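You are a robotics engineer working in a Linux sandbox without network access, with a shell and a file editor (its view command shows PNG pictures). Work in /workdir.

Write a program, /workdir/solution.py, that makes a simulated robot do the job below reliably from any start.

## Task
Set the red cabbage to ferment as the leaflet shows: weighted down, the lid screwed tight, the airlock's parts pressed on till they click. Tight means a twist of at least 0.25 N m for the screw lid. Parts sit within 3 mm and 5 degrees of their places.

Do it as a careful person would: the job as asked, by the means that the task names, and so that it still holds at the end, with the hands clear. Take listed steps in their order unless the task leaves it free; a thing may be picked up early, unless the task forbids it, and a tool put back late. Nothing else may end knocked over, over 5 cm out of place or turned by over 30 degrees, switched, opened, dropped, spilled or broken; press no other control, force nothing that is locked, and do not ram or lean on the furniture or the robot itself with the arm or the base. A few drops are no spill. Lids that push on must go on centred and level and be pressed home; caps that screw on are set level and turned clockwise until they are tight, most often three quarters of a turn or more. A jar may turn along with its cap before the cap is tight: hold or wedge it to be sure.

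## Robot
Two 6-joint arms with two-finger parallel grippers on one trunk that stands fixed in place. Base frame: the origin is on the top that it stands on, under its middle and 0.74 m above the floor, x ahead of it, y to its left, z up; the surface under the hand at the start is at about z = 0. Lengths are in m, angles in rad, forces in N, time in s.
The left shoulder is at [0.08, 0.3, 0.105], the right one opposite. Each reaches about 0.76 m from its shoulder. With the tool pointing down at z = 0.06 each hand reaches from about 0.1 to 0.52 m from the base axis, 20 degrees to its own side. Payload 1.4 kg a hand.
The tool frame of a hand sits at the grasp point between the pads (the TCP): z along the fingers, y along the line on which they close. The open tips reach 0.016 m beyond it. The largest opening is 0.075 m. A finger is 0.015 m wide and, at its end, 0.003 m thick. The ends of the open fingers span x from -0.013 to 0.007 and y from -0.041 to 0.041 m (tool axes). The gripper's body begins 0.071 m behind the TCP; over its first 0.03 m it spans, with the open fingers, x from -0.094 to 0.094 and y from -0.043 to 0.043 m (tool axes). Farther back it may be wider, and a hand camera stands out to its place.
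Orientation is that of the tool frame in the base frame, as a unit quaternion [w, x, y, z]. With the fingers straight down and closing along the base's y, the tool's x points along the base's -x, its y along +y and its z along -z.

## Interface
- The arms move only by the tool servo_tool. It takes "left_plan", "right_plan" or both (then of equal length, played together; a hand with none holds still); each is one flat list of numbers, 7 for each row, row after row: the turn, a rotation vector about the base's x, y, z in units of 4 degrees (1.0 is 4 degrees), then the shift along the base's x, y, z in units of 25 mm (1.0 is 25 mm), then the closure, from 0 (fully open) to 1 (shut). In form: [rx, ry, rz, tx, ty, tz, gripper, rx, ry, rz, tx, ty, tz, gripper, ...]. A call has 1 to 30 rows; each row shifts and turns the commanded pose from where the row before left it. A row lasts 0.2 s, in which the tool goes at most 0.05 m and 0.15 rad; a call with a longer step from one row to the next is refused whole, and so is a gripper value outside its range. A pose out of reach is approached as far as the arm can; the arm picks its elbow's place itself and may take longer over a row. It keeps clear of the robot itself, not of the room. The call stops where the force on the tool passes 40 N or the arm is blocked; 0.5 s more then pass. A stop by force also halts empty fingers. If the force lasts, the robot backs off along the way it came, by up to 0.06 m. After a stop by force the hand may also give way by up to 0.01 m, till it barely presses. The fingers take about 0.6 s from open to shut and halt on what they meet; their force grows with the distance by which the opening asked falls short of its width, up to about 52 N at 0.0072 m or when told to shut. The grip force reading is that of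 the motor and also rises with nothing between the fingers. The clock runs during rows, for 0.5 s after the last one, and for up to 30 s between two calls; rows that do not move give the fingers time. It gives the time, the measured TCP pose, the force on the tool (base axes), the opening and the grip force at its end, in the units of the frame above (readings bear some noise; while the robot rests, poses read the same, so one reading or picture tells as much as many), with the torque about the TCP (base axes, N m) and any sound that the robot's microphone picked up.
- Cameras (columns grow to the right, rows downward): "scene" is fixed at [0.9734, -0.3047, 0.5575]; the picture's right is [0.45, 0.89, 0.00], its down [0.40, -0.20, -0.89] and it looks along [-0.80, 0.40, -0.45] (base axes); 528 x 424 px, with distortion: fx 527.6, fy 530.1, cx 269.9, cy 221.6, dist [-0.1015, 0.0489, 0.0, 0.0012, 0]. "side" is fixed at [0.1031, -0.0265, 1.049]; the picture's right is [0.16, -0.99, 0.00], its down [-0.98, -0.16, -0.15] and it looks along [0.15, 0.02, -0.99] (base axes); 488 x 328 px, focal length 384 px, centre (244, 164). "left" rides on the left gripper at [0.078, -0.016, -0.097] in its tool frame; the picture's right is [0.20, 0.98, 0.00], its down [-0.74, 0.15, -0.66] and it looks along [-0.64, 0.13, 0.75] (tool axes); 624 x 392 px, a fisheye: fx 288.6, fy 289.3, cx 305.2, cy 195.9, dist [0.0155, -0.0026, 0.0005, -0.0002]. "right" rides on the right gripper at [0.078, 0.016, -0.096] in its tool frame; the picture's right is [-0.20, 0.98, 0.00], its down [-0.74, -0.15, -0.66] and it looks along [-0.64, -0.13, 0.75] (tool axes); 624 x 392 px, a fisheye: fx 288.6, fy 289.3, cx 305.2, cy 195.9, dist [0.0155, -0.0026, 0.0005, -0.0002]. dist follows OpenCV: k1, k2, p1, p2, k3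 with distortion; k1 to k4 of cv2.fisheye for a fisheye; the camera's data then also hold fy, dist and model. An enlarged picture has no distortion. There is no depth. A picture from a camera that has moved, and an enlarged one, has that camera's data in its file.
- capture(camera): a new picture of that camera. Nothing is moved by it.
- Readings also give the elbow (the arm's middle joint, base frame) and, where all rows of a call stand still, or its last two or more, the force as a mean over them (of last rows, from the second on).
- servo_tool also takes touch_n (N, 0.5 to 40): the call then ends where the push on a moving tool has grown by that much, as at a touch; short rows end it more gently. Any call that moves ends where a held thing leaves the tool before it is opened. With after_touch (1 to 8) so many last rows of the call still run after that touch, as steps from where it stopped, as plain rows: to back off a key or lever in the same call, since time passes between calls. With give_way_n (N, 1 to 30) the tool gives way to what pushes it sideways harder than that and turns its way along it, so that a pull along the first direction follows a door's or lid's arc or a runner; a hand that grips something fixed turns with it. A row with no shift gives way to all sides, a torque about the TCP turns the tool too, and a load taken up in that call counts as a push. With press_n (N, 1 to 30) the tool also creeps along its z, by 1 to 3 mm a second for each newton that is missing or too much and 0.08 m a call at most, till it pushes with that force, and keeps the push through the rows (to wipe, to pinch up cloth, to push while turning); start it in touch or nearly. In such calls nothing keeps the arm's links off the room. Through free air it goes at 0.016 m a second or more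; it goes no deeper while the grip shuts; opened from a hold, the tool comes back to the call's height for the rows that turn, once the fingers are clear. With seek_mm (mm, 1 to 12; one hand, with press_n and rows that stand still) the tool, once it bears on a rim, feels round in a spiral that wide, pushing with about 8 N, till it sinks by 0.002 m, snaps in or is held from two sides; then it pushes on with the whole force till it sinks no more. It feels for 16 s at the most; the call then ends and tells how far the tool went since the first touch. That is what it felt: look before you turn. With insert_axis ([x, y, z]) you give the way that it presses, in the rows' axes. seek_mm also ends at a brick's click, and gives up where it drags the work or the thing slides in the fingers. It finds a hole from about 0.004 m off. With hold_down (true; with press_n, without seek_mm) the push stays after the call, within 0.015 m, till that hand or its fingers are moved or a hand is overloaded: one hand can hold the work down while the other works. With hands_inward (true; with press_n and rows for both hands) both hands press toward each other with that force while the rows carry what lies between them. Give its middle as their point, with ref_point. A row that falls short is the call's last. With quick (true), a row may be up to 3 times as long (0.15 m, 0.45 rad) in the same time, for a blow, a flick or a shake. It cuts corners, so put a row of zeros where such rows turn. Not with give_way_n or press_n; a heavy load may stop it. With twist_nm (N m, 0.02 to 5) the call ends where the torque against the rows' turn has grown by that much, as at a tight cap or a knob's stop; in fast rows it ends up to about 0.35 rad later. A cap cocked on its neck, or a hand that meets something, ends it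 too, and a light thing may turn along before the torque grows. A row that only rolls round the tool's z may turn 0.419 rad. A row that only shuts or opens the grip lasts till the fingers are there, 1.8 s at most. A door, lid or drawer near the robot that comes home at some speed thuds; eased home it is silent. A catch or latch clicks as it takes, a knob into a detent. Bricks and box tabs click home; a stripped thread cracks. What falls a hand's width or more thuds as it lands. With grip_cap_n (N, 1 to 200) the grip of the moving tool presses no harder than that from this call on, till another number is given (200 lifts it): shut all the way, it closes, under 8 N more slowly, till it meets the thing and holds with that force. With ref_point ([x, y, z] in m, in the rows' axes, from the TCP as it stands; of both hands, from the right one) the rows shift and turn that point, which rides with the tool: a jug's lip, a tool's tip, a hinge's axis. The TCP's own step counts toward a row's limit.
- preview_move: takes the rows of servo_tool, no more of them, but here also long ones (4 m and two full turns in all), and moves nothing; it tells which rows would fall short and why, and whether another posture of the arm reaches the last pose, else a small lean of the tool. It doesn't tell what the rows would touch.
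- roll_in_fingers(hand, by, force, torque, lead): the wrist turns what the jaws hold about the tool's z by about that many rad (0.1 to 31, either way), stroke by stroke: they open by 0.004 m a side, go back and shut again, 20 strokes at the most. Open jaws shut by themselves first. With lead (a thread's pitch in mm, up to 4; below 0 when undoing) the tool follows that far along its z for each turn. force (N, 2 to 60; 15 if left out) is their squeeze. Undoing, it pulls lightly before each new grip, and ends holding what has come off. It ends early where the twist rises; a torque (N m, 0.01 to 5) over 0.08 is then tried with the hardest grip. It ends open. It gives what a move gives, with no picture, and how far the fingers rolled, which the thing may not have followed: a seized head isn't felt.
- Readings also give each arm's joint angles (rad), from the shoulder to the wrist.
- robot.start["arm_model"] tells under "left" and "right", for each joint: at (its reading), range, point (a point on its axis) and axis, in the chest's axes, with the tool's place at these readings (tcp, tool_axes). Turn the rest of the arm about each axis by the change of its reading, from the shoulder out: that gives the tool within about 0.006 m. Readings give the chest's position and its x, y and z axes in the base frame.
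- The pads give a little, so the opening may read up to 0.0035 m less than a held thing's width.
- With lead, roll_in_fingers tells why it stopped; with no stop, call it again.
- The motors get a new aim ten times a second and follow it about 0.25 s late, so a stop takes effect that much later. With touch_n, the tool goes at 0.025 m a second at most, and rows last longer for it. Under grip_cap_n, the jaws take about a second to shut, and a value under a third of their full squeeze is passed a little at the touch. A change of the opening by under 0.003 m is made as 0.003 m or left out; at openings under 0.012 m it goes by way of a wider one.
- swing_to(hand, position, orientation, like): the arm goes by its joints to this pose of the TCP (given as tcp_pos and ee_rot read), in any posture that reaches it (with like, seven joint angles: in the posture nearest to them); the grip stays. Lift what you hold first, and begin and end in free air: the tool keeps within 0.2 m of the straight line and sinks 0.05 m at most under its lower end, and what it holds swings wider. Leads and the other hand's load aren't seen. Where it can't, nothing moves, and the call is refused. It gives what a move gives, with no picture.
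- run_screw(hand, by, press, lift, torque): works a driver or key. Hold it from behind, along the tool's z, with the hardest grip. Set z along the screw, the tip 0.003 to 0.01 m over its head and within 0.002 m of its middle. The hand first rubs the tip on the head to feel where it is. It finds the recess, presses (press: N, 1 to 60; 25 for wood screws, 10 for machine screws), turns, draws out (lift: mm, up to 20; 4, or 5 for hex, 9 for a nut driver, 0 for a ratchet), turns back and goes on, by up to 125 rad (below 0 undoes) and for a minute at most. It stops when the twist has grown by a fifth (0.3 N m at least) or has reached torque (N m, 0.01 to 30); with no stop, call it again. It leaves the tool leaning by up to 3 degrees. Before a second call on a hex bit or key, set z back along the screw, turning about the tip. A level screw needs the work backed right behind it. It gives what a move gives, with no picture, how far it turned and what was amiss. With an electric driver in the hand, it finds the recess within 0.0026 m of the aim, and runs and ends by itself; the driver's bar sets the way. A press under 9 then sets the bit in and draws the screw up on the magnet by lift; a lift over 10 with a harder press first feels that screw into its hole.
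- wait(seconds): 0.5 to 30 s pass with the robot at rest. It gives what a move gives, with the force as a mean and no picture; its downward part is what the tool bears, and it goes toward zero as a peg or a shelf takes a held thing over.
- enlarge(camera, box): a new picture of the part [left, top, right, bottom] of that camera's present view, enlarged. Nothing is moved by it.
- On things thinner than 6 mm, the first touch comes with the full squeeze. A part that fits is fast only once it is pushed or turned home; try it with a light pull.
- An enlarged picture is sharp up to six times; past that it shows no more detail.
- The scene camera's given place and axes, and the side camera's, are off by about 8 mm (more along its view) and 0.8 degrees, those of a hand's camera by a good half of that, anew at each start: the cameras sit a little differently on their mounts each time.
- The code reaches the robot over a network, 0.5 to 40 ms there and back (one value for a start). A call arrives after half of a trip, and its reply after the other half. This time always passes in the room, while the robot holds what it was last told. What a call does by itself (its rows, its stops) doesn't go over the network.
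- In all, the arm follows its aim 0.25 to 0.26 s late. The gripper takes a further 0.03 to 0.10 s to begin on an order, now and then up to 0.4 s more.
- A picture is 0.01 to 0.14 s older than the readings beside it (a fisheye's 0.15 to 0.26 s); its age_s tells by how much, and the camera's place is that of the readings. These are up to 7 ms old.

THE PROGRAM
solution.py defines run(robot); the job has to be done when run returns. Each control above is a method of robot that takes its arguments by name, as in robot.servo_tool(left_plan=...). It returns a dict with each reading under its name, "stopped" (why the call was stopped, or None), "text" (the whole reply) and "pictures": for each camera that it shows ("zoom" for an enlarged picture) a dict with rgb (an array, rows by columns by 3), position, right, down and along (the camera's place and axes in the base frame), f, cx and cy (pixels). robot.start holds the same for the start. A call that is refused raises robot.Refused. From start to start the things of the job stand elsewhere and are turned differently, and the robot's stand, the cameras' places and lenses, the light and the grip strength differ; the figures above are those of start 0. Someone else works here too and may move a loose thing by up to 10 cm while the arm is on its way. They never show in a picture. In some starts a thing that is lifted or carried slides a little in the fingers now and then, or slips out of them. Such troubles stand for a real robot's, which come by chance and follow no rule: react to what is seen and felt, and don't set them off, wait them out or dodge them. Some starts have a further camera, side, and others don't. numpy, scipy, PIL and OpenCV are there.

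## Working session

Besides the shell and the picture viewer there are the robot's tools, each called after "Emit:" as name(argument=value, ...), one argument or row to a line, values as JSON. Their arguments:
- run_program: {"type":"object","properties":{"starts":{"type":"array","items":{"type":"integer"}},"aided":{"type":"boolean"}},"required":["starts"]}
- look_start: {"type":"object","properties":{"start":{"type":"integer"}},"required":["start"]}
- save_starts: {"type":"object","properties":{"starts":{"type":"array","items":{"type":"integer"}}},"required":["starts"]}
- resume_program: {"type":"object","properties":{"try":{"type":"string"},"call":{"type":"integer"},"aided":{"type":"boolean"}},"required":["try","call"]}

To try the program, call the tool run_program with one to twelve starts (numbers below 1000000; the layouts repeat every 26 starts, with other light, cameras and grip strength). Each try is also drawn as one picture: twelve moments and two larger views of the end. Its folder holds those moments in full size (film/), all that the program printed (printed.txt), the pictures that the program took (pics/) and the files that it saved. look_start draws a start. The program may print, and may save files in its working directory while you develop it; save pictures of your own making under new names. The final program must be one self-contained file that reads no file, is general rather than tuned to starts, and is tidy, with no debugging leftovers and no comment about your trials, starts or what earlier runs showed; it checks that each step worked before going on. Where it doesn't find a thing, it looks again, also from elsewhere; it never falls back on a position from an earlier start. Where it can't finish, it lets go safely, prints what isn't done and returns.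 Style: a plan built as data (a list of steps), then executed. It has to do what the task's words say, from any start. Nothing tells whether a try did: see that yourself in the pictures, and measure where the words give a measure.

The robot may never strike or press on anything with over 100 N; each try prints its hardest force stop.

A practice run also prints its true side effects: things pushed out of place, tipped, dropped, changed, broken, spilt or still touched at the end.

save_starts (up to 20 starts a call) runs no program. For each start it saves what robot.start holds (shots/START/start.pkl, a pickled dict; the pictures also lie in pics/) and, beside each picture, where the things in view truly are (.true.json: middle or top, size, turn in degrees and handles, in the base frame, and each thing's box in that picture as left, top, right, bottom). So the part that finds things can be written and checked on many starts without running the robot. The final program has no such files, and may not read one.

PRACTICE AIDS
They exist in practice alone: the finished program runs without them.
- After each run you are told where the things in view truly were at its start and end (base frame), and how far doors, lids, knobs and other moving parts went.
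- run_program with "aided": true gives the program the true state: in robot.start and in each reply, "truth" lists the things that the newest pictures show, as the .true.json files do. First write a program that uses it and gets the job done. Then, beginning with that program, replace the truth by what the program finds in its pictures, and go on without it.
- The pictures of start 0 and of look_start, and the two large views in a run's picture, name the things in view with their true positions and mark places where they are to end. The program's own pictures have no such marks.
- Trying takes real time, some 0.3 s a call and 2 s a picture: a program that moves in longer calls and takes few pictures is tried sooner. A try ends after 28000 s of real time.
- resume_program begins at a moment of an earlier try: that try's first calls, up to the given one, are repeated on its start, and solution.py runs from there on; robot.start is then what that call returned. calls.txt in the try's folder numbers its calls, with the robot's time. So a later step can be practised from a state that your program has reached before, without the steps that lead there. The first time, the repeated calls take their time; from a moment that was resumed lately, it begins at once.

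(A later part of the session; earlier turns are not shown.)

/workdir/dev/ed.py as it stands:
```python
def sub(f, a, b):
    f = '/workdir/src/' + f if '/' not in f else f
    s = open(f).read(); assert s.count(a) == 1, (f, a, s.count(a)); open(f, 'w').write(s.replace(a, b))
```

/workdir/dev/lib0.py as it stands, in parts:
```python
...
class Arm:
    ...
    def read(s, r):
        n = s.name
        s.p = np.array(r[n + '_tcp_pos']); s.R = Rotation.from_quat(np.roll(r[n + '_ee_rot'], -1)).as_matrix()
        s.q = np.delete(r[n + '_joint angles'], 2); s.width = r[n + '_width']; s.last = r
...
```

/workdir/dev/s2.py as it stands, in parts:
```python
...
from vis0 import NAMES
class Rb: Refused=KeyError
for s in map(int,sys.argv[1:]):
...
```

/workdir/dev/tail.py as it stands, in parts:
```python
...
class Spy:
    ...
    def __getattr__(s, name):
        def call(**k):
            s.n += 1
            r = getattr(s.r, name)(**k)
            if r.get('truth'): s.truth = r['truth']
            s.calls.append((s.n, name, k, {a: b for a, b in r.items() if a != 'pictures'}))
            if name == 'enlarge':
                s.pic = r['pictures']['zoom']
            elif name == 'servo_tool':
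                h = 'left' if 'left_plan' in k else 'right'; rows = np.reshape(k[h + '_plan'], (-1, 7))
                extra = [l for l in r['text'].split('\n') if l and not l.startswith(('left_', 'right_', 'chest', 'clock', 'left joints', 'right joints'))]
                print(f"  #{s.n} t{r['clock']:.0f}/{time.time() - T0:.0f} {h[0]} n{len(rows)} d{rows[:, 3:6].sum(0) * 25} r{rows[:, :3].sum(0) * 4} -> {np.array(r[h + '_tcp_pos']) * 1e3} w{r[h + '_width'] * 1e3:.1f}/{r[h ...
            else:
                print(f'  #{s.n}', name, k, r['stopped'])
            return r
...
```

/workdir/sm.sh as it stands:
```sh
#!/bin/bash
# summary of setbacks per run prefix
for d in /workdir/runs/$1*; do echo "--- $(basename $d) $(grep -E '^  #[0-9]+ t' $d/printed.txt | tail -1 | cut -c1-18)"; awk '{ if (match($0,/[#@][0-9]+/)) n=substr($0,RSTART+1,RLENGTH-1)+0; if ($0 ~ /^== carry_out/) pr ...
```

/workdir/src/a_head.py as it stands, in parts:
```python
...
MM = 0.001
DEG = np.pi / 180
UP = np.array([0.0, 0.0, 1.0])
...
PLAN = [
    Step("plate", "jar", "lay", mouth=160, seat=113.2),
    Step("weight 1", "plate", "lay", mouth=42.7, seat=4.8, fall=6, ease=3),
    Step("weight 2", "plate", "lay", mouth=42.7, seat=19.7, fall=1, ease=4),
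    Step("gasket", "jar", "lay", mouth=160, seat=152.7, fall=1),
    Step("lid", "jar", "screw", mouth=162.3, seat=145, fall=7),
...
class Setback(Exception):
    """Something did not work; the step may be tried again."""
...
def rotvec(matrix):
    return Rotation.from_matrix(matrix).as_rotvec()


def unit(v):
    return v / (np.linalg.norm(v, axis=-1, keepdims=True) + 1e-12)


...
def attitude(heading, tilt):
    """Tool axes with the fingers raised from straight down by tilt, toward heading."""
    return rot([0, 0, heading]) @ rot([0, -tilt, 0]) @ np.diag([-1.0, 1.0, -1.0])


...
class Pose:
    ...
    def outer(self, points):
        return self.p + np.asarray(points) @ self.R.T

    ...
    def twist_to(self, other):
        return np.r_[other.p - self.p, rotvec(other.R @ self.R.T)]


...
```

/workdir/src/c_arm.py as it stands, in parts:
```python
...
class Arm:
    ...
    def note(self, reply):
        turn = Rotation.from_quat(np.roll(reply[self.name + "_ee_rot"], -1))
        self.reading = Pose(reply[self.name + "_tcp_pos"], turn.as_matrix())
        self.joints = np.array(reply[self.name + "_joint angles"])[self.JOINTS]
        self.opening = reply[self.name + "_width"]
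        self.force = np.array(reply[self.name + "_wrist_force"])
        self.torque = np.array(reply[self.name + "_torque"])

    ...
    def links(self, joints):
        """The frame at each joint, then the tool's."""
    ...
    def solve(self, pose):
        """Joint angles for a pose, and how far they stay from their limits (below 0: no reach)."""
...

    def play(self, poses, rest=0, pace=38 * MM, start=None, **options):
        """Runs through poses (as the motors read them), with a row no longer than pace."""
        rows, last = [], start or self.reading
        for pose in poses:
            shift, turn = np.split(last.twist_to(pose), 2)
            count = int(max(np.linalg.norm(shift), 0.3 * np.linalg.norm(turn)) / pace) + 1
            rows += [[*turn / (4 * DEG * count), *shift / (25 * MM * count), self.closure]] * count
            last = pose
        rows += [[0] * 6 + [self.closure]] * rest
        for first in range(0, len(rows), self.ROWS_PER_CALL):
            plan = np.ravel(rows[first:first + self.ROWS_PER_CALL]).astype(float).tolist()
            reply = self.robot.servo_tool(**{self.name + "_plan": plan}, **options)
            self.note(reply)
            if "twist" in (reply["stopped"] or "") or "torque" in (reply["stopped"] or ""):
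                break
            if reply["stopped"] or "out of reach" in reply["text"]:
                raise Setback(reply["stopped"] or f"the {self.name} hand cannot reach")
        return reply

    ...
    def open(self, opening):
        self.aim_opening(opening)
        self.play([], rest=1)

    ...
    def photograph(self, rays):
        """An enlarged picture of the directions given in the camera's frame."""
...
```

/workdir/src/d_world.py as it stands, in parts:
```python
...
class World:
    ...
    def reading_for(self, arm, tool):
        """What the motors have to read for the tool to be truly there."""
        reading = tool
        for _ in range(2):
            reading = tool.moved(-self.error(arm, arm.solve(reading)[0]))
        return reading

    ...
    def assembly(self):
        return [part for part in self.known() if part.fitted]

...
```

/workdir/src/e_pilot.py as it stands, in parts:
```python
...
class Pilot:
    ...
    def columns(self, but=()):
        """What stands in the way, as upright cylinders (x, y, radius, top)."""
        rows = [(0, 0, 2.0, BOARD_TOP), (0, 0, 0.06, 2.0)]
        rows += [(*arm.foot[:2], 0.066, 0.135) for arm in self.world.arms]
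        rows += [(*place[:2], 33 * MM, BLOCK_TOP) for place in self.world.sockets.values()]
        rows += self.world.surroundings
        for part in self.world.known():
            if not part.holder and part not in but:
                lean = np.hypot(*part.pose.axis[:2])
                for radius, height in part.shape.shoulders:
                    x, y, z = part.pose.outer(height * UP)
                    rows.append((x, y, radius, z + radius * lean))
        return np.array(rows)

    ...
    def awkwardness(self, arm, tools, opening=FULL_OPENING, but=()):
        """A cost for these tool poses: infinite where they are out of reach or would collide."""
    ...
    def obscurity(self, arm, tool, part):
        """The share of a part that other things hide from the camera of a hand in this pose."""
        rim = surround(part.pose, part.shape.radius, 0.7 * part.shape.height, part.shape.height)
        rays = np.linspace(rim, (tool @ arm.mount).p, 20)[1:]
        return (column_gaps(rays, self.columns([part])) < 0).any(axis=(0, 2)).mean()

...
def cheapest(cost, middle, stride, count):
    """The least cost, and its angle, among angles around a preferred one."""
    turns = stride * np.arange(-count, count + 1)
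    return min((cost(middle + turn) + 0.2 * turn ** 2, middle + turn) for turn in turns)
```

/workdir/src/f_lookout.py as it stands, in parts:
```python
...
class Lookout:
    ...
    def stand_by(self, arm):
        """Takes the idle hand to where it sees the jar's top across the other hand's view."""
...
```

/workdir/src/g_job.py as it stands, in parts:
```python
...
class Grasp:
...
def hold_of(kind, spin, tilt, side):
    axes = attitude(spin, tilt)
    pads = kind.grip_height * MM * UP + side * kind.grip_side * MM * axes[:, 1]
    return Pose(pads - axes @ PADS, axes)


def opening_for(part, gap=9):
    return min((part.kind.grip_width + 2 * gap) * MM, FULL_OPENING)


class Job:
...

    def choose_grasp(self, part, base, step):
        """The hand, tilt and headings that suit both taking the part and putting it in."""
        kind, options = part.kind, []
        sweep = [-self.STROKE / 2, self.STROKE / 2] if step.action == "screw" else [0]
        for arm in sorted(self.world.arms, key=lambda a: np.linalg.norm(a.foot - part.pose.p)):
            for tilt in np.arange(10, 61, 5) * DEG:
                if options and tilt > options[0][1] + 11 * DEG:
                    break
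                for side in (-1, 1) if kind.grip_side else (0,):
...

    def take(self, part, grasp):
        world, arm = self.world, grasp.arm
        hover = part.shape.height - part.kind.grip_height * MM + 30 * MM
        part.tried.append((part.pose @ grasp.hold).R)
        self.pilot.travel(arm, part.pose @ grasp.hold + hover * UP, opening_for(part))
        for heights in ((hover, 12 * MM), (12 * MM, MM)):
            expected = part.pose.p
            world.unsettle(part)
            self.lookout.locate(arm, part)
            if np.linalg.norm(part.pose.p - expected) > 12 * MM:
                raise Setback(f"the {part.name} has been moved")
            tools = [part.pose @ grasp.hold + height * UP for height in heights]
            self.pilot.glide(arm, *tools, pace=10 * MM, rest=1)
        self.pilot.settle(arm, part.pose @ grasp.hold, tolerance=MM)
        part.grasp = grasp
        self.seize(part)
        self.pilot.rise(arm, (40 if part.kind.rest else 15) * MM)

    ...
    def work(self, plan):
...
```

```bash
cd /workdir && export OMP_NUM_THREADS=1 OPENBLAS_NUM_THREADS=1 && PYTHONPATH=dev python3 - <<'EOF'
from ed import sub
sub('e_pilot.py', "0.066, 0.135)", "0.052, 0.135)")
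sub('c_arm.py', '''    def play(self''', '''    def rows(self, poses, start, pace):
        """Rows that lead through poses (as the motors read them), none longer than pace."""
        rows = []
        for last, pose in zip([start, *poses], poses):
            shift, turn = np.split(last.twist_to(pose), 2)
            count = int(max(np.linalg.norm(shift), 0.3 * np.linalg.norm(turn)) / pace) + 1
            rows += [[*turn / (4 * DEG * count), *shift / (25 * MM * count), self.closure]] * count
        return rows

    def plan(self, rows):
        return {self.name + "_plan": np.ravel(rows).astype(float).tolist()}

    def reaches(self, pose):
        """Whether the robot itself, which keeps clear of its own body, would go there."""
        postures = np.linspace(self.joints, self.solve(pose)[0], 4)[1:]
        rows = self.rows([self.links(joints)[-1] for joints in postures], self.reading, np.inf)
        return "fall short" not in self.robot.preview_move(**self.plan(rows))["text"]

    def play(self''')
s = open('src/c_arm.py').read()
a = s.index('        """Runs through poses'); b = s.index('            self.note(reply)')
s = s[:a] + '''        """Runs through poses. Start is the pose last asked for, where that is not the present one."""
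        rows = self.rows(poses, start or self.reading, pace) + [[0] * 6 + [self.closure]] * rest
        for first in range(0, len(rows), self.ROWS_PER_CALL):
            plan = self.plan(rows[first:first + self.ROWS_PER_CALL])
            reply = self.robot.servo_tool(**plan, **options)
''' + s[b:]
open('src/c_arm.py', 'w').write(s)
s = open('src/g_job.py').read()
a = s.index('    def choose_grasp'); b = s.index('    def take(')
s = s[:a] + '''    def grasps(self, arm, part, base, step, tilt):
        """Grasps at this tilt that suit both taking the part and putting it in, with their costs."""
        world, kind, opening = self.world, part.kind, opening_for(part)
        sweep = [-self.STROKE / 2, self.STROKE / 2] if step.action == "screw" else [0]
        for side in (-1, 1) if kind.grip_side else (0,):
            def putting(spin):
                tools = [hold_of(kind, spin + turn, tilt, side) + base.pose.outer(height * MM * UP)
                         for height in (step.mouth + 12, step.seat) for turn in sweep]
                return self.pilot.awkwardness(arm, tools, opening,
                                              [part, *world.arms, *world.assembly()])

            put_cost, heading = cheapest(putting, arm.heading(base.pose.p), 15 * DEG, 1)
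            for turn in np.arange(-108, 109, 12) * DEG if put_cost < np.inf else ():
                hold = hold_of(kind, arm.heading(part.pose.p) + turn, tilt, side)
                tool = part.pose @ hold
                cost = self.pilot.awkwardness(arm, [tool], opening, [part, *world.arms])
                if cost < np.inf:
                    repeats = sum(np.linalg.norm(rotvec(tool.R @ R.T)) < 0.35 for R in part.tried)
                    cost += put_cost + 3 * tilt + 0.2 * turn ** 2 + 0.3 * repeats ** 2
                    cost += 3 * self.pilot.obscurity(arm, tool + 12 * MM * UP, part)
                    yield cost, Grasp(arm, hold, attitude(heading + sweep[-1], tilt))

    def choose_grasp(self, part, base, step):
        for arm in sorted(self.world.arms, key=lambda a: np.linalg.norm(a.foot - part.pose.p)):
            options = []
            for tilt in np.arange(10, 61, 5) * DEG:
                options += self.grasps(arm, part, base, step, tilt)
                if len(options) > 45:
                    break
            for _, grasp in sorted(options, key=lambda option: option[0]):
                lowest = part.pose @ grasp.hold + 4 * MM * unit(arm.foot - part.pose.p)
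                if arm.reaches(self.world.reading_for(arm, lowest)):
                    return grasp
        raise Setback(f"no hand reaches the {part.name}")

''' + s[b:]
open('src/g_job.py', 'w').write(s)
EOF
sed -i "s/class Rb: Refused=KeyError/class Rb: Refused=KeyError; preview_move=lambda s,**k: dict(text='')/" dev/s2.py; (python3 dev/s2.py 0 3 & python3 dev/s2.py 7 18; wait)
cat > dev/x.py <<'EOF'
def experiment(job, spy):
    job.work(PLAN)
    arm = job.world.arms[0]; job.lookout.stand_by(arm); x, y, _ = job.world.parts['jar'].pose.p
    for dy in (-.15, 0.02): job.world.photograph(arm, np.array([[x + .25, y + dy + a, z] for a in (-.1, .1) for z in (0.02, .26)]))
EOF
sed -i "s/print(f'  #{s.n}', name, k, r\['stopped'\])/print(f'  #{s.n}', name, r['text'][:90] if name == 'preview_move' else k, r['stopped'])/" dev/tail.py
./build.sh dev/x.py
```

```text
7 [0.31 0.05] plat:l t20 h0 g34 o0.0 | weig:l t20 h0 g43 o0.0 | weig:l t20 h0 g48 o0.0 | gask:l t20 h-12 g21 o0.0 | lid:r t35 h-24 g32 o0.0 | ring:l t25 h36 g39 o0.0 | bung:r t30 h36 g3 o0.1 | cup:r t35 h-36 g18 o0.0 | floa:r t40 h0 g24 o0.0 | cap:r t40 h-60 g4 o0.0 8s
18 [0.37 0.06] plat:l t25 h-0 g32 o0.0 | weig:l t20 h0 g39 o0.0 | weig:l t20 h-0 g48 o0.0 | gask:l t20 h0 g34 o0.0 | lid:r t40 h24 g27 o0.0 | ring:l t25 h12 g34 o0.0 | bung:r t35 h-84 g3 o0.0 | cup:r t40 h36 g18 o0.0 | floa:r t45 h0 g21 o0.0 | cap:r t45 h84 g7 o0.0 8s
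0 [0.34 0.07] plat:l t25 h0 g32 o0.0 | weig:l t20 h0 g36 o0.0 | weig:l t20 h0 g49 o0.0 | gask:l t20 h0 g34 o0.0 | lid:r t35 h-24 g30 o0.0 | ring:l t25 h24 g34 o0.0 | bung:r t35 h-84 g3 o0.0 | cup:r t40 h-24 g18 o0.0 | floa:r t45 h0 g20 o0.0 | cap:r t40 h84 g7 o0.0 8s
3 [0.26 0.05] plat:l t20 h-0 g35 o0.0 | weig:l t15 h-0 g31 o0.0 | weig:l t15 h12 g29 o0.0 | gask:l t15 h48 g20 o0.0 | lid:r t30 h12 g22 o0.0 | ring:l t20 h36 g7 o0.0 | bung:r t30 h-84 g3 o0.0 | cup:r t35 h-72 g7 o0.0 | floa:r t40 h-24 g22 o0.0 | cap:r t35 h-60 g9 o0.0 8s
```

Emit:
run_program(
  starts=[3,18,7,4,6,9],
  aided=true,
)

```text
start 3: the program ran to its end; ended at 326 s after 457 calls; force stops 0; side effects: none; picture: runs/016_start3/film.png
truly, at the start (base frame, m): red cabbage jar middle [0.257, 0.047, 0.092], turned -89.0 degrees; press plate middle [0.331, 0.163, 0.034], turned -89.0 degrees; stoneware weight middle [0.347, 0.271, 0.02], turned -89.0 degrees; stoneware weight middle [0.262, 0.27, 0.02], turned -89.0 degrees; silicone gasket middle [0.181, 0.161, 0.017], turned -89.0 degrees; month ring middle [0.17, 0.271, 0.017], turned -89.0 degrees; airlock float middle [0.236, -0.253, 0.028], turned -89.0 degrees; screw lid middle [0.33, -0.206, 0.034], turned -89.0 degrees; rubber bung middle [0.156, -0.178, 0.039], turned -89.0 degrees; airlock cup middle [0.157, -0.235, 0.056], turned -89.0 degrees; airlock cap middle [0.23, -0.172, 0.018], turned -89.0 degrees; airlock block middle [0.156, -0.208, 0.026], turned -89.0 degrees; blue t-shirt middle [0.249, -0.528, 0.044], its own corners (two of the hem, then the upper outer ends) [[0.258, -0.622, 0.003], [0.231, -0.518, 0.002], [0.378, -0.609, 0.012], [0.19, -0.597, 0.001]], the middle of its top edge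 [0.282, -0.418, 0.005], 12% lying open; cabbage leaflet middle [0.553, 0.035, 0.133], turned -99.0 degrees; folded blue t-shirt middle [0.567, -0.511, 0.009], turned -1.0 degrees; folded blue t-shirt middle [0.572, -0.528, 0.029], turned 1.0 degrees
truly, at the end (base frame, m): red cabbage jar middle [0.257, 0.046, 0.092], turned -88.0 degrees; press plate middle [0.256, 0.047, 0.146], turned -114.0 degrees; stoneware weight middle [0.256, 0.046, 0.151], turned -134.0 degrees; stoneware weight middle [0.256, 0.048, 0.136], turned -144.0 degrees; silicone gasket middle [0.258, 0.046, 0.17], turned -136.0 degrees; month ring middle [0.169, 0.271, 0.017], turned -89.0 degrees; airlock float middle [0.236, -0.253, 0.028], turned -89.0 degrees; screw lid middle [0.257, 0.046, 0.181], turned 152.0 degrees; rubber bung middle [0.156, -0.178, 0.039], turned -89.0 degrees; airlock cup middle [0.157, -0.235, 0.056], turned -89.0 degrees; airlock cap middle [0.23, -0.172, 0.018], turned -89.0 degrees; beech work board middle [0.258, 0.015, 0.006], turned -89.0 degrees; cabbage leaflet middle [0.553, 0.035, 0.133], turned -99.0 degrees; airlock block middle [0.156, -0.208, 0.026], turned -89.0 degrees
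------------------------------------------------------------------------------------------------------------------------------------------------------------------------------------------------------------------------------------------------------------------------------------------------------------------------------------------------------------------------------------------------------------------------------------------------------------------------------------------------------------------------------------------------------------------------------------------------------------------------------------------------------------------------------------------------------------------------------------------------------------------------------------------------------------------------------------------------------------------------------------------------------------------------------------------------------------------------------------------------------------------------------------------------------------------------------------------------------------------------------------------------------------------------------------------------------------------------------------------------------------------------------------------------------------------------------------------------------------------------------------------------------------------------------------------------------------------------------------------------------------------------------------------------------------------------------------------------------------------------------------------------------------------------------------------------------------------------------------------------------------------------------------------------------------------------------------------------------------------------------------------------------------------------------------------------------------------------------------------------------------------------------------------------------------------------------------------------------------------------------------------------------------------------------------------------------------------------------------------------------------------------------------------------------------------------------------------------------------------------------------------------------------------------------------------------------------------------------------------------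---------------------------------------------------------------------------------------------------

start 18: the program ran to its end; ended at 438 s after 350 calls; force stops 0; side effects: kraut bung is still touched; picture: runs/016_start18/film.png
truly, at the start (base frame, m): red cabbage jar middle [0.368, 0.057, 0.092], turned -89.0 degrees; press plate middle [0.442, 0.173, 0.034], turned -89.0 degrees; stoneware weight middle [0.457, 0.281, 0.02], turned -89.0 degrees; stoneware weight middle [0.372, 0.28, 0.02], turned -89.0 degrees; silicone gasket middle [0.292, 0.171, 0.017], turned -89.0 degrees; month ring middle [0.28, 0.281, 0.017], turned -89.0 degrees; airlock float middle [0.348, -0.243, 0.028], turned -89.0 degrees; screw lid middle [0.442, -0.196, 0.034], turned -89.0 degrees; rubber bung middle [0.267, -0.169, 0.039], turned -89.0 degrees; airlock cup middle [0.268, -0.226, 0.056], turned -89.0 degrees; airlock cap middle [0.341, -0.162, 0.018], turned -89.0 degrees; airlock block middle [0.268, -0.199, 0.026], turned -89.0 degrees; blue t-shirt middle [0.299, -0.528, 0.044], its own corners (two of the hem, then the upper outer ends) [[0.308, -0.622, 0.003], [0.281, -0.518, 0.002], [0.428, -0.609, 0.012], [0.24, -0.597, 0.001]], the middle of its top edge [0.332, -0.418, 0.005], 12% lying open; beech work board middle [0.369, 0.025, 0.006], turned -89.0 degrees; cabbage leaflet middle [0.63, -0.049, 0.133], turned -87.0 degrees; folded blue t-shirt middle [0.617, -0.511, 0.009], turned -1.0 degrees
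truly, at the end (base frame, m): red cabbage jar middle [0.365, 0.055, 0.092], turned -92.0 degrees; press plate middle [0.366, 0.055, 0.146], turned -112.0 degrees; stoneware weight middle [0.367, 0.056, 0.151], turned -123.0 degrees; stoneware weight middle [0.367, 0.055, 0.136], turned -127.0 degrees; silicone gasket middle [0.365, 0.056, 0.17], turned -80.0 degrees; month ring middle [0.366, 0.055, 0.184], turned -136.0 degrees; airlock float middle [0.347, -0.243, 0.028], turned -89.0 degrees; screw lid middle [0.365, 0.055, 0.181], turned 127.0 degrees; rubber bung middle [0.271, -0.167, 0.039], turned -91.0 degrees; airlock cup middle [0.271, -0.226, 0.056], turned -91.0 degrees; airlock cap middle [0.352, -0.078, 0.018], turned -90.0 degrees; airlock block middle [0.271, -0.198, 0.026], turned -90.0 degrees; beech work board middle [0.369, 0.025, 0.006], turned -89.0 degrees; blue t-shirt middle [0.299, -0.528, 0.044], its own corners (two of the hem, then the upper outer ends) [[0.308, -0.622, 0.003], [0.281, -0.518, 0.002], [0.428, -0.609, 0.012], [0.24, -0.597, 0.001]], the middle of its top edge [0.332, -0.418, 0.005], 12% lying open; cabbage leaflet middle [0.63, -0.049, 0.133], turned -87.0 degrees
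------------------------------------------------------------------------------------------------------------------------------------------------------------------------------------------------------------------------------------------------------------------------------------------------------------------------------------------------------------------------------------------------------------------------------------------------------------------------------------------------------------------------------------------------------------------------------------------------------------------------------------------------------------------------------------------------------------------------------------------------------------------------------------------------------------------------------------------------------------------------------------------------------------------------------------------------------------------------------------------------------------------------------------------------------------------------------------------------------------------------------------------------------------------------------------------------------------------------------------------------------------------------------------------------------------------------------------------------------------------------------------------------------------------------------------------------------------------------------------------------------------------------------------------------------------------------------------------------------------------------------------------------------------------------------------------------------------------------------------------------------------------------------------------------------------------------------------------------------------------------------------------------------------------------------------------------------------------------------------------------------------------------------------------------------------------------------------------------------------------------------------------------------------------------------------------------------------------------------------------------------------------------------------------------------------------------------------------------------------------------------------------------------------------------------------------------------------------------------------------------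---------------------------------------------------------------------------------------------------

start 7: the program ran to its end; ended at 439 s after 347 calls; force stops 0; side effects: kraut bung is still touched; picture: runs/016_start7/film.png
truly, at the start (base frame, m): red cabbage jar middle [0.308, 0.053, 0.092], turned -88.0 degrees; press plate middle [0.378, 0.171, 0.034], turned -88.0 degrees; stoneware weight middle [0.391, 0.28, 0.02], turned -88.0 degrees; stoneware weight middle [0.306, 0.276, 0.02], turned -88.0 degrees; silicone gasket middle [0.228, 0.165, 0.017], turned -88.0 degrees; month ring middle [0.214, 0.275, 0.017], turned -88.0 degrees; airlock float middle [0.295, -0.247, 0.028], turned -88.0 degrees; screw lid middle [0.388, -0.198, 0.034], turned -88.0 degrees; rubber bung middle [0.213, -0.175, 0.039], turned -88.0 degrees; airlock cup middle [0.215, -0.232, 0.056], turned -88.0 degrees; airlock cap middle [0.287, -0.167, 0.018], turned -88.0 degrees; airlock block middle [0.214, -0.205, 0.026], turned -88.0 degrees; blue t-shirt middle [0.299, -0.528, 0.044], its own corners (two of the hem, then the upper outer ends) [[0.308, -0.622, 0.003], [0.281, -0.518, 0.002], [0.428, -0.609, 0.012], [0.24, -0.597, 0.001]], the middle of its top edge [0.332, -0.418, 0.005], 12% lying open; beech work board middle [0.309, 0.021, 0.006], turned -88.0 degrees; folded blue t-shirt middle [0.617, -0.511, 0.009], turned -1.0 degrees; folded blue t-shirt middle [0.622, -0.528, 0.029], turned 1.0 degrees
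truly, at the end (base frame, m): red cabbage jar middle [0.3, 0.05, 0.092], turned -98.0 degrees; press plate middle [0.301, 0.05, 0.146], turned -122.0 degrees; stoneware weight middle [0.301, 0.051, 0.151], turned -139.0 degrees; stoneware weight middle [0.301, 0.05, 0.136], turned -137.0 degrees; silicone gasket middle [0.301, 0.05, 0.17], turned -100.0 degrees; month ring middle [0.3, 0.049, 0.184], turned -161.0 degrees; airlock float middle [0.295, -0.247, 0.028], turned -88.0 degrees; screw lid middle [0.3, 0.05, 0.181], turned 174.0 degrees; rubber bung middle [0.216, -0.173, 0.039], turned -98.0 degrees; airlock cup middle [0.217, -0.232, 0.056], turned -89.0 degrees; airlock cap middle [0.287, -0.167, 0.018], turned -88.0 degrees; airlock block middle [0.217, -0.204, 0.026], turned -89.0 degrees; beech work board middle [0.309, 0.021, 0.006], turned -88.0 degrees; blue t-shirt middle [0.299, -0.528, 0.044], its own corners (two of the hem, then the upper outer ends) [[0.308, -0.622, 0.003], [0.281, -0.518, 0.002], [0.428, -0.609, 0.012], [0.24, -0.597, 0.001]], the middle of its top edge [0.332, -0.418, 0.005], 12% lying open; cabbage leaflet middle [0.613, 0.024, 0.133], turned -85.0 degrees
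------------------------------------------------------------------------------------------------------------------------------------------------------------------------------------------------------------------------------------------------------------------------------------------------------------------------------------------------------------------------------------------------------------------------------------------------------------------------------------------------------------------------------------------------------------------------------------------------------------------------------------------------------------------------------------------------------------------------------------------------------------------------------------------------------------------------------------------------------------------------------------------------------------------------------------------------------------------------------------------------------------------------------------------------------------------------------------------------------------------------------------------------------------------------------------------------------------------------------------------------------------------------------------------------------------------------------------------------------------------------------------------------------------------------------------------------------------------------------------------------------------------------------------------------------------------------------------------------------------------------------------------------------------------------------------------------------------------------------------------------------------------------------------------------------------------------------------------------------------------------------------------------------------------------------------------------------------------------------------------------------------------------------------------------------------------------------------------------------------------------------------------------------------------------------------------------------------------------------------------------------------------------------------------------------------------------------------------------------------------------------------------------------------------------------------------------------------------------------------------------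---------------------------------------------------------------------------------------------------

start 4: the program ran to its end; ended at 616 s after 410 calls; force stops 0; side effects: none; picture: runs/016_start4/film.png
truly, at the start (base frame, m): red cabbage jar middle [0.343, 0.088, 0.092], turned -87.0 degrees; press plate middle [0.412, 0.207, 0.034], turned -87.0 degrees; stoneware weight middle [0.423, 0.316, 0.02], turned -87.0 degrees; stoneware weight middle [0.338, 0.311, 0.02], turned -87.0 degrees; silicone gasket middle [0.262, 0.199, 0.017], turned -87.0 degrees; month ring middle [0.246, 0.308, 0.017], turned -87.0 degrees; airlock float middle [0.334, -0.213, 0.028], turned -87.0 degrees; screw lid middle [0.427, -0.162, 0.034], turned -87.0 degrees; rubber bung middle [0.251, -0.141, 0.039], turned -87.0 degrees; airlock cup middle [0.254, -0.198, 0.056], turned -87.0 degrees; airlock cap middle [0.325, -0.132, 0.018], turned -87.0 degrees; airlock block middle [0.253, -0.171, 0.026], turned -87.0 degrees; blue t-shirt middle [0.299, -0.478, 0.044], its own corners (two of the hem, then the upper outer ends) [[0.308, -0.572, 0.003], [0.281, -0.468, 0.002], [0.428, -0.559, 0.012], [0.24, -0.547, 0.001]], the middle of its top edge [0.332, -0.368, 0.005], 12% lying open; beech work board middle [0.345, 0.056, 0.006], turned -87.0 degrees; folded blue t-shirt middle [0.617, -0.461, 0.009], turned -1.0 degrees; folded blue t-shirt middle [0.622, -0.478, 0.029], turned 1.0 degrees
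truly, at the end (base frame, m): red cabbage jar middle [0.337, 0.086, 0.092], turned -93.0 degrees; press plate middle [0.337, 0.087, 0.146], turned -114.0 degrees; stoneware weight middle [0.337, 0.087, 0.151], turned -128.0 degrees; stoneware weight middle [0.337, 0.088, 0.136], turned -131.0 degrees; silicone gasket middle [0.338, 0.086, 0.17], turned -99.0 degrees; month ring middle [0.337, 0.086, 0.184], turned -151.0 degrees; airlock float middle [0.334, -0.213, 0.028], turned -87.0 degrees; screw lid middle [0.337, 0.086, 0.181], turned 110.0 degrees; rubber bung middle [0.231, 0.017, 0.024], turned 53.0 degrees; airlock cup middle [0.256, -0.194, 0.056], turned -90.0 degrees; airlock cap middle [0.325, -0.132, 0.018], turned -87.0 degrees; airlock block middle [0.256, -0.166, 0.026], turned -90.0 degrees; blue t-shirt middle [0.299, -0.478, 0.044], its own corners (two of the hem, then the upper outer ends) [[0.308, -0.572, 0.003], [0.281, -0.468, 0.002], [0.428, -0.559, 0.012], [0.24, -0.547, 0.001]], the middle of its top edge [0.332, -0.368, 0.005], 12% lying open; beech work board middle [0.345, 0.056, 0.006], turned -87.0 degrees; folded blue t-shirt middle [0.622, -0.478, 0.029], turned 1.0 degrees; folded blue t-shirt middle [0.617, -0.461, 0.009], turned -1.0 degrees
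------------------------------------------------------------------------------------------------------------------------------------------------------------------------------------------------------------------------------------------------------------------------------------------------------------------------------------------------------------------------------------------------------------------------------------------------------------------------------------------------------------------------------------------------------------------------------------------------------------------------------------------------------------------------------------------------------------------------------------------------------------------------------------------------------------------------------------------------------------------------------------------------------------------------------------------------------------------------------------------------------------------------------------------------------------------------------------------------------------------------------------------------------------------------------------------------------------------------------------------------------------------------------------------------------------------------------------------------------------------------------------------------------------------------------------------------------------------------------------------------------------------------------------------------------------------------------------------------------------------------------------------------------------------------------------------------------------------------------------------------------------------------------------------------------------------------------------------------------------------------------------------------------------------------------------------------------------------------------------------------------------------------------------------------------------------------------------------------------------------------------------------------------------------------------------------------------------------------------------------------------------------------------------------------------------------------------------------------------------------------------------------------------------------------------------------------------------------------------------------------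---------------------------------------------------------------------------------------------------

start 6: the program ran to its end; ended at 436 s after 360 calls; force stops 0; side effects: kraut bung is still touched; picture: runs/016_start6/film.png
truly, at the start (base frame, m): red cabbage jar middle [0.334, 0.078, 0.092], turned -89.0 degrees; press plate middle [0.407, 0.194, 0.034], turned -89.0 degrees; stoneware weight middle [0.422, 0.302, 0.02], turned -89.0 degrees; stoneware weight middle [0.337, 0.301, 0.02], turned -89.0 degrees; silicone gasket middle [0.257, 0.192, 0.017], turned -89.0 degrees; month ring middle [0.245, 0.301, 0.017], turned -89.0 degrees; airlock float middle [0.313, -0.223, 0.028], turned -89.0 degrees; screw lid middle [0.407, -0.175, 0.034], turned -89.0 degrees; rubber bung middle [0.233, -0.148, 0.039], turned -89.0 degrees; airlock cup middle [0.234, -0.205, 0.056], turned -89.0 degrees; airlock cap middle [0.307, -0.142, 0.018], turned -89.0 degrees; blue t-shirt middle [0.299, -0.478, 0.044], its own corners (two of the hem, then the upper outer ends) [[0.308, -0.572, 0.003], [0.281, -0.468, 0.002], [0.428, -0.559, 0.012], [0.24, -0.547, 0.001]], the middle of its top edge [0.332, -0.368, 0.005], 12% lying open; airlock block middle [0.233, -0.178, 0.026], turned -89.0 degrees; beech work board middle [0.334, 0.046, 0.006], turned -89.0 degrees; folded blue t-shirt middle [0.617, -0.461, 0.009], turned -1.0 degrees; folded blue t-shirt middle [0.622, -0.478, 0.029], turned 1.0 degrees
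truly, at the end (base frame, m): red cabbage jar middle [0.331, 0.074, 0.092], turned -92.0 degrees; press plate middle [0.33, 0.076, 0.146], turned -113.0 degrees; stoneware weight middle [0.331, 0.075, 0.151], turned -129.0 degrees; stoneware weight middle [0.331, 0.076, 0.136], turned -130.0 degrees; silicone gasket middle [0.33, 0.074, 0.17], turned -82.0 degrees; month ring middle [0.332, 0.074, 0.184], turned -154.0 degrees; airlock float middle [0.313, -0.223, 0.028], turned -89.0 degrees; screw lid middle [0.331, 0.074, 0.181], turned 128.0 degrees; rubber bung middle [0.239, -0.148, 0.039], turned -92.0 degrees; airlock cup middle [0.237, -0.206, 0.056], turned -92.0 degrees; airlock cap middle [0.307, -0.142, 0.018], turned -89.0 degrees; airlock block middle [0.237, -0.178, 0.026], turned -92.0 degrees; beech work board middle [0.334, 0.046, 0.006], turned -89.0 degrees; blue t-shirt middle [0.299, -0.478, 0.044], its own corners (two of the hem, then the upper outer ends) [[0.308, -0.572, 0.003], [0.281, -0.468, 0.002], [0.428, -0.559, 0.012], [0.24, -0.547, 0.001]], the middle of its top edge [0.332, -0.368, 0.005], 12% lying open; cabbage leaflet middle [0.605, 0.036, 0.133], turned -87.0 degrees
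------------------------------------------------------------------------------------------------------------------------------------------------------------------------------------------------------------------------------------------------------------------------------------------------------------------------------------------------------------------------------------------------------------------------------------------------------------------------------------------------------------------------------------------------------------------------------------------------------------------------------------------------------------------------------------------------------------------------------------------------------------------------------------------------------------------------------------------------------------------------------------------------------------------------------------------------------------------------------------------------------------------------------------------------------------------------------------------------------------------------------------------------------------------------------------------------------------------------------------------------------------------------------------------------------------------------------------------------------------------------------------------------------------------------------------------------------------------------------------------------------------------------------------------------------------------------------------------------------------------------------------------------------------------------------------------------------------------------------------------------------------------------------------------------------------------------------------------------------------------------------------------------------------------------------------------------------------------------------------------------------------------------------------------------------------------------------------------------------------------------------------------------------------------------------------------------------------------------------------------------------------------------------------------------------------------------------------------------------------------------------------------------------------------------------------------------------------------------------------------------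---------------------------------------------------------------------------------------------------

start 9: the program ran to its end; ended at 434 s after 352 calls; force stops 0; side effects: kraut bung is still touched; picture: runs/016_start9/film.png
truly, at the start (base frame, m): red cabbage jar middle [0.344, 0.059, 0.092], turned -87.0 degrees; press plate middle [0.413, 0.177, 0.034], turned -87.0 degrees; stoneware weight middle [0.425, 0.286, 0.02], turned -87.0 degrees; stoneware weight middle [0.34, 0.282, 0.02], turned -87.0 degrees; silicone gasket middle [0.263, 0.17, 0.017], turned -87.0 degrees; month ring middle [0.248, 0.28, 0.017], turned -87.0 degrees; airlock float middle [0.332, -0.242, 0.028], turned -87.0 degrees; screw lid middle [0.425, -0.192, 0.034], turned -87.0 degrees; rubber bung middle [0.25, -0.17, 0.039], turned -87.0 degrees; airlock cup middle [0.252, -0.226, 0.056], turned -87.0 degrees; airlock cap middle [0.324, -0.161, 0.018], turned -87.0 degrees; airlock block middle [0.251, -0.199, 0.026], turned -87.0 degrees; blue t-shirt middle [0.299, -0.528, 0.044], its own corners (two of the hem, then the upper outer ends) [[0.308, -0.622, 0.003], [0.281, -0.518, 0.002], [0.428, -0.609, 0.012], [0.24, -0.597, 0.001]], the middle of its top edge [0.332, -0.418, 0.005], 12% lying open; beech work board middle [0.345, 0.027, 0.006], turned -87.0 degrees; folded blue t-shirt middle [0.617, -0.511, 0.009], turned -1.0 degrees; folded blue t-shirt middle [0.622, -0.528, 0.029], turned 1.0 degrees
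truly, at the end (base frame, m): red cabbage jar middle [0.343, 0.057, 0.092], turned -86.0 degrees; press plate middle [0.343, 0.058, 0.146], turned -106.0 degrees; stoneware weight middle [0.344, 0.059, 0.151], turned -123.0 degrees; stoneware weight middle [0.343, 0.059, 0.136], turned -121.0 degrees; silicone gasket middle [0.343, 0.058, 0.17], turned -74.0 degrees; month ring middle [0.343, 0.057, 0.184], turned -146.0 degrees; airlock float middle [0.332, -0.242, 0.028], turned -87.0 degrees; screw lid middle [0.343, 0.057, 0.181], turned -175.0 degrees; rubber bung middle [0.274, -0.154, 0.039], turned -98.0 degrees; airlock cup middle [0.267, -0.211, 0.056], turned -98.0 degrees; airlock cap middle [0.323, -0.161, 0.018], turned -87.0 degrees; airlock block middle [0.269, -0.184, 0.026], turned -96.0 degrees; beech work board middle [0.345, 0.027, 0.006], turned -87.0 degrees; blue t-shirt middle [0.299, -0.528, 0.044], its own corners (two of the hem, then the upper outer ends) [[0.308, -0.622, 0.003], [0.281, -0.518, 0.002], [0.428, -0.609, 0.012], [0.24, -0.597, 0.001]], the middle of its top edge [0.332, -0.418, 0.005], 12% lying open; cabbage leaflet middle [0.641, -0.024, 0.133], turned -92.0 degrees
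------------------------------------------------------------------------------------------------------------------------------------------------------------------------------------------------------------------------------------------------------------------------------------------------------------------------------------------------------------------------------------------------------------------------------------------------------------------------------------------------------------------------------------------------------------------------------------------------------------------------------------------------------------------------------------------------------------------------------------------------------------------------------------------------------------------------------------------------------------------------------------------------------------------------------------------------------------------------------------------------------------------------------------------------------------------------------------------------------------------------------------------------------------------------------------------------------------------------------------------------------------------------------------------------------------------------------------------------------------------------------------------------------------------------------------------------------------------------------------------------------------------------------------------------------------------------------------------------------------------------------------------------------------------------------------------------------------------------------------------------------------------------------------------------------------------------------------------------------------------------------------------------------------------------------------------------------------------------------------------------------------------------------------------------------------------------------------------------------------------------------------------------------------------------------------------------------------------------------------------------------------------------------------------------------------------------------------------------------------------------------------------------------------------------------------------------------------------------------------------------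---------------------------------------------------------------------------------------------------
```

```bash
cd /workdir; ./sm.sh 016
```

```text
--- 016_start18   #348 t438/1101 r
plate@0 weight@46 weight@74 gasket@99 lid@129 ring@243 bung@270 
   !!280 the bung is not between the fingers
bung@282 
   !!295 the bung is not between the fingers
bung@297 
   !!309 the bung is not between the fingers
bung@311 
   !!322 the bung is not between the fingers
bung@324 
   !!335 the bung is not between the fingers
bung@337 
   !!348 the bung is not between the fingers

--- 016_start3   #252 t292/839 r 
plate@0 weight@59 weight@88 gasket@114 lid@139 ring@254 
   !!284 no free way for the hand
ring@284 
   !!316 no free way for the hand
ring@316 
   !!350 no free way for the hand
ring@350 
   !!385 no free way for the hand
ring@385 
   !!420 no free way for the hand
ring@420 
   !!455 no free way for the hand

--- 016_start4   #408 t616/1434 l
plate@0 weight@39 weight@67 gasket@94 lid@118 ring@234 bung@264 
   !!274 the bung is not between the fingers
bung@276 
   !!292 the bung is not between the fingers
bung@294 
   !!322 not found
bung@322 
   !!351 not found
bung@351 
   !!379 not found
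bung@379 
   !!407 not found

--- 016_start6   #358 t436/1142 r
plate@0 weight@47 weight@72 gasket@98 
   !!119 the gasket is caught on the jar
gasket@120 lid@137 ring@253 bung@279 
   !!288 the bung is not between the fingers
bung@290 
   !!301 the bung is not between the fingers
bung@303 
   !!315 the bung is not between the fingers
bung@317 
   !!328 the bung is not between the fingers
bung@330 
   !!344 the bung is not between the fingers
bung@346 
   !!358 the bung is not between the fingers

--- 016_start7   #345 t439/1149 r
plate@0 weight@45 weight@69 gasket@93 
   !!115 the gasket is caught on the jar
gasket@116 lid@133 ring@242 bung@268 
   !!277 the bung is not between the fingers
bung@279 
   !!290 the bung is not between the fingers
bung@292 
   !!303 the bung is not between the fingers
bung@305 
   !!316 the bung is not between the fingers
bung@318 
   !!331 the bung is not between the fingers
bung@333 
   !!345 the bung is not between the fingers

--- 016_start9   #350 t433/1137 r
plate@0 weight@41 weight@68 gasket@95 lid@121 ring@245 bung@272 
   !!282 the bung is not between the fingers
bung@284 
   !!296 the bung is not between the fingers
bung@298 
   !!310 the bung is not between the fingers
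bung@312 
   !!324 the bung is not between the fingers
bung@326 
   !!337 the bung is not between the fingers
bung@339 
   !!350 the bung is not between the fingers
```

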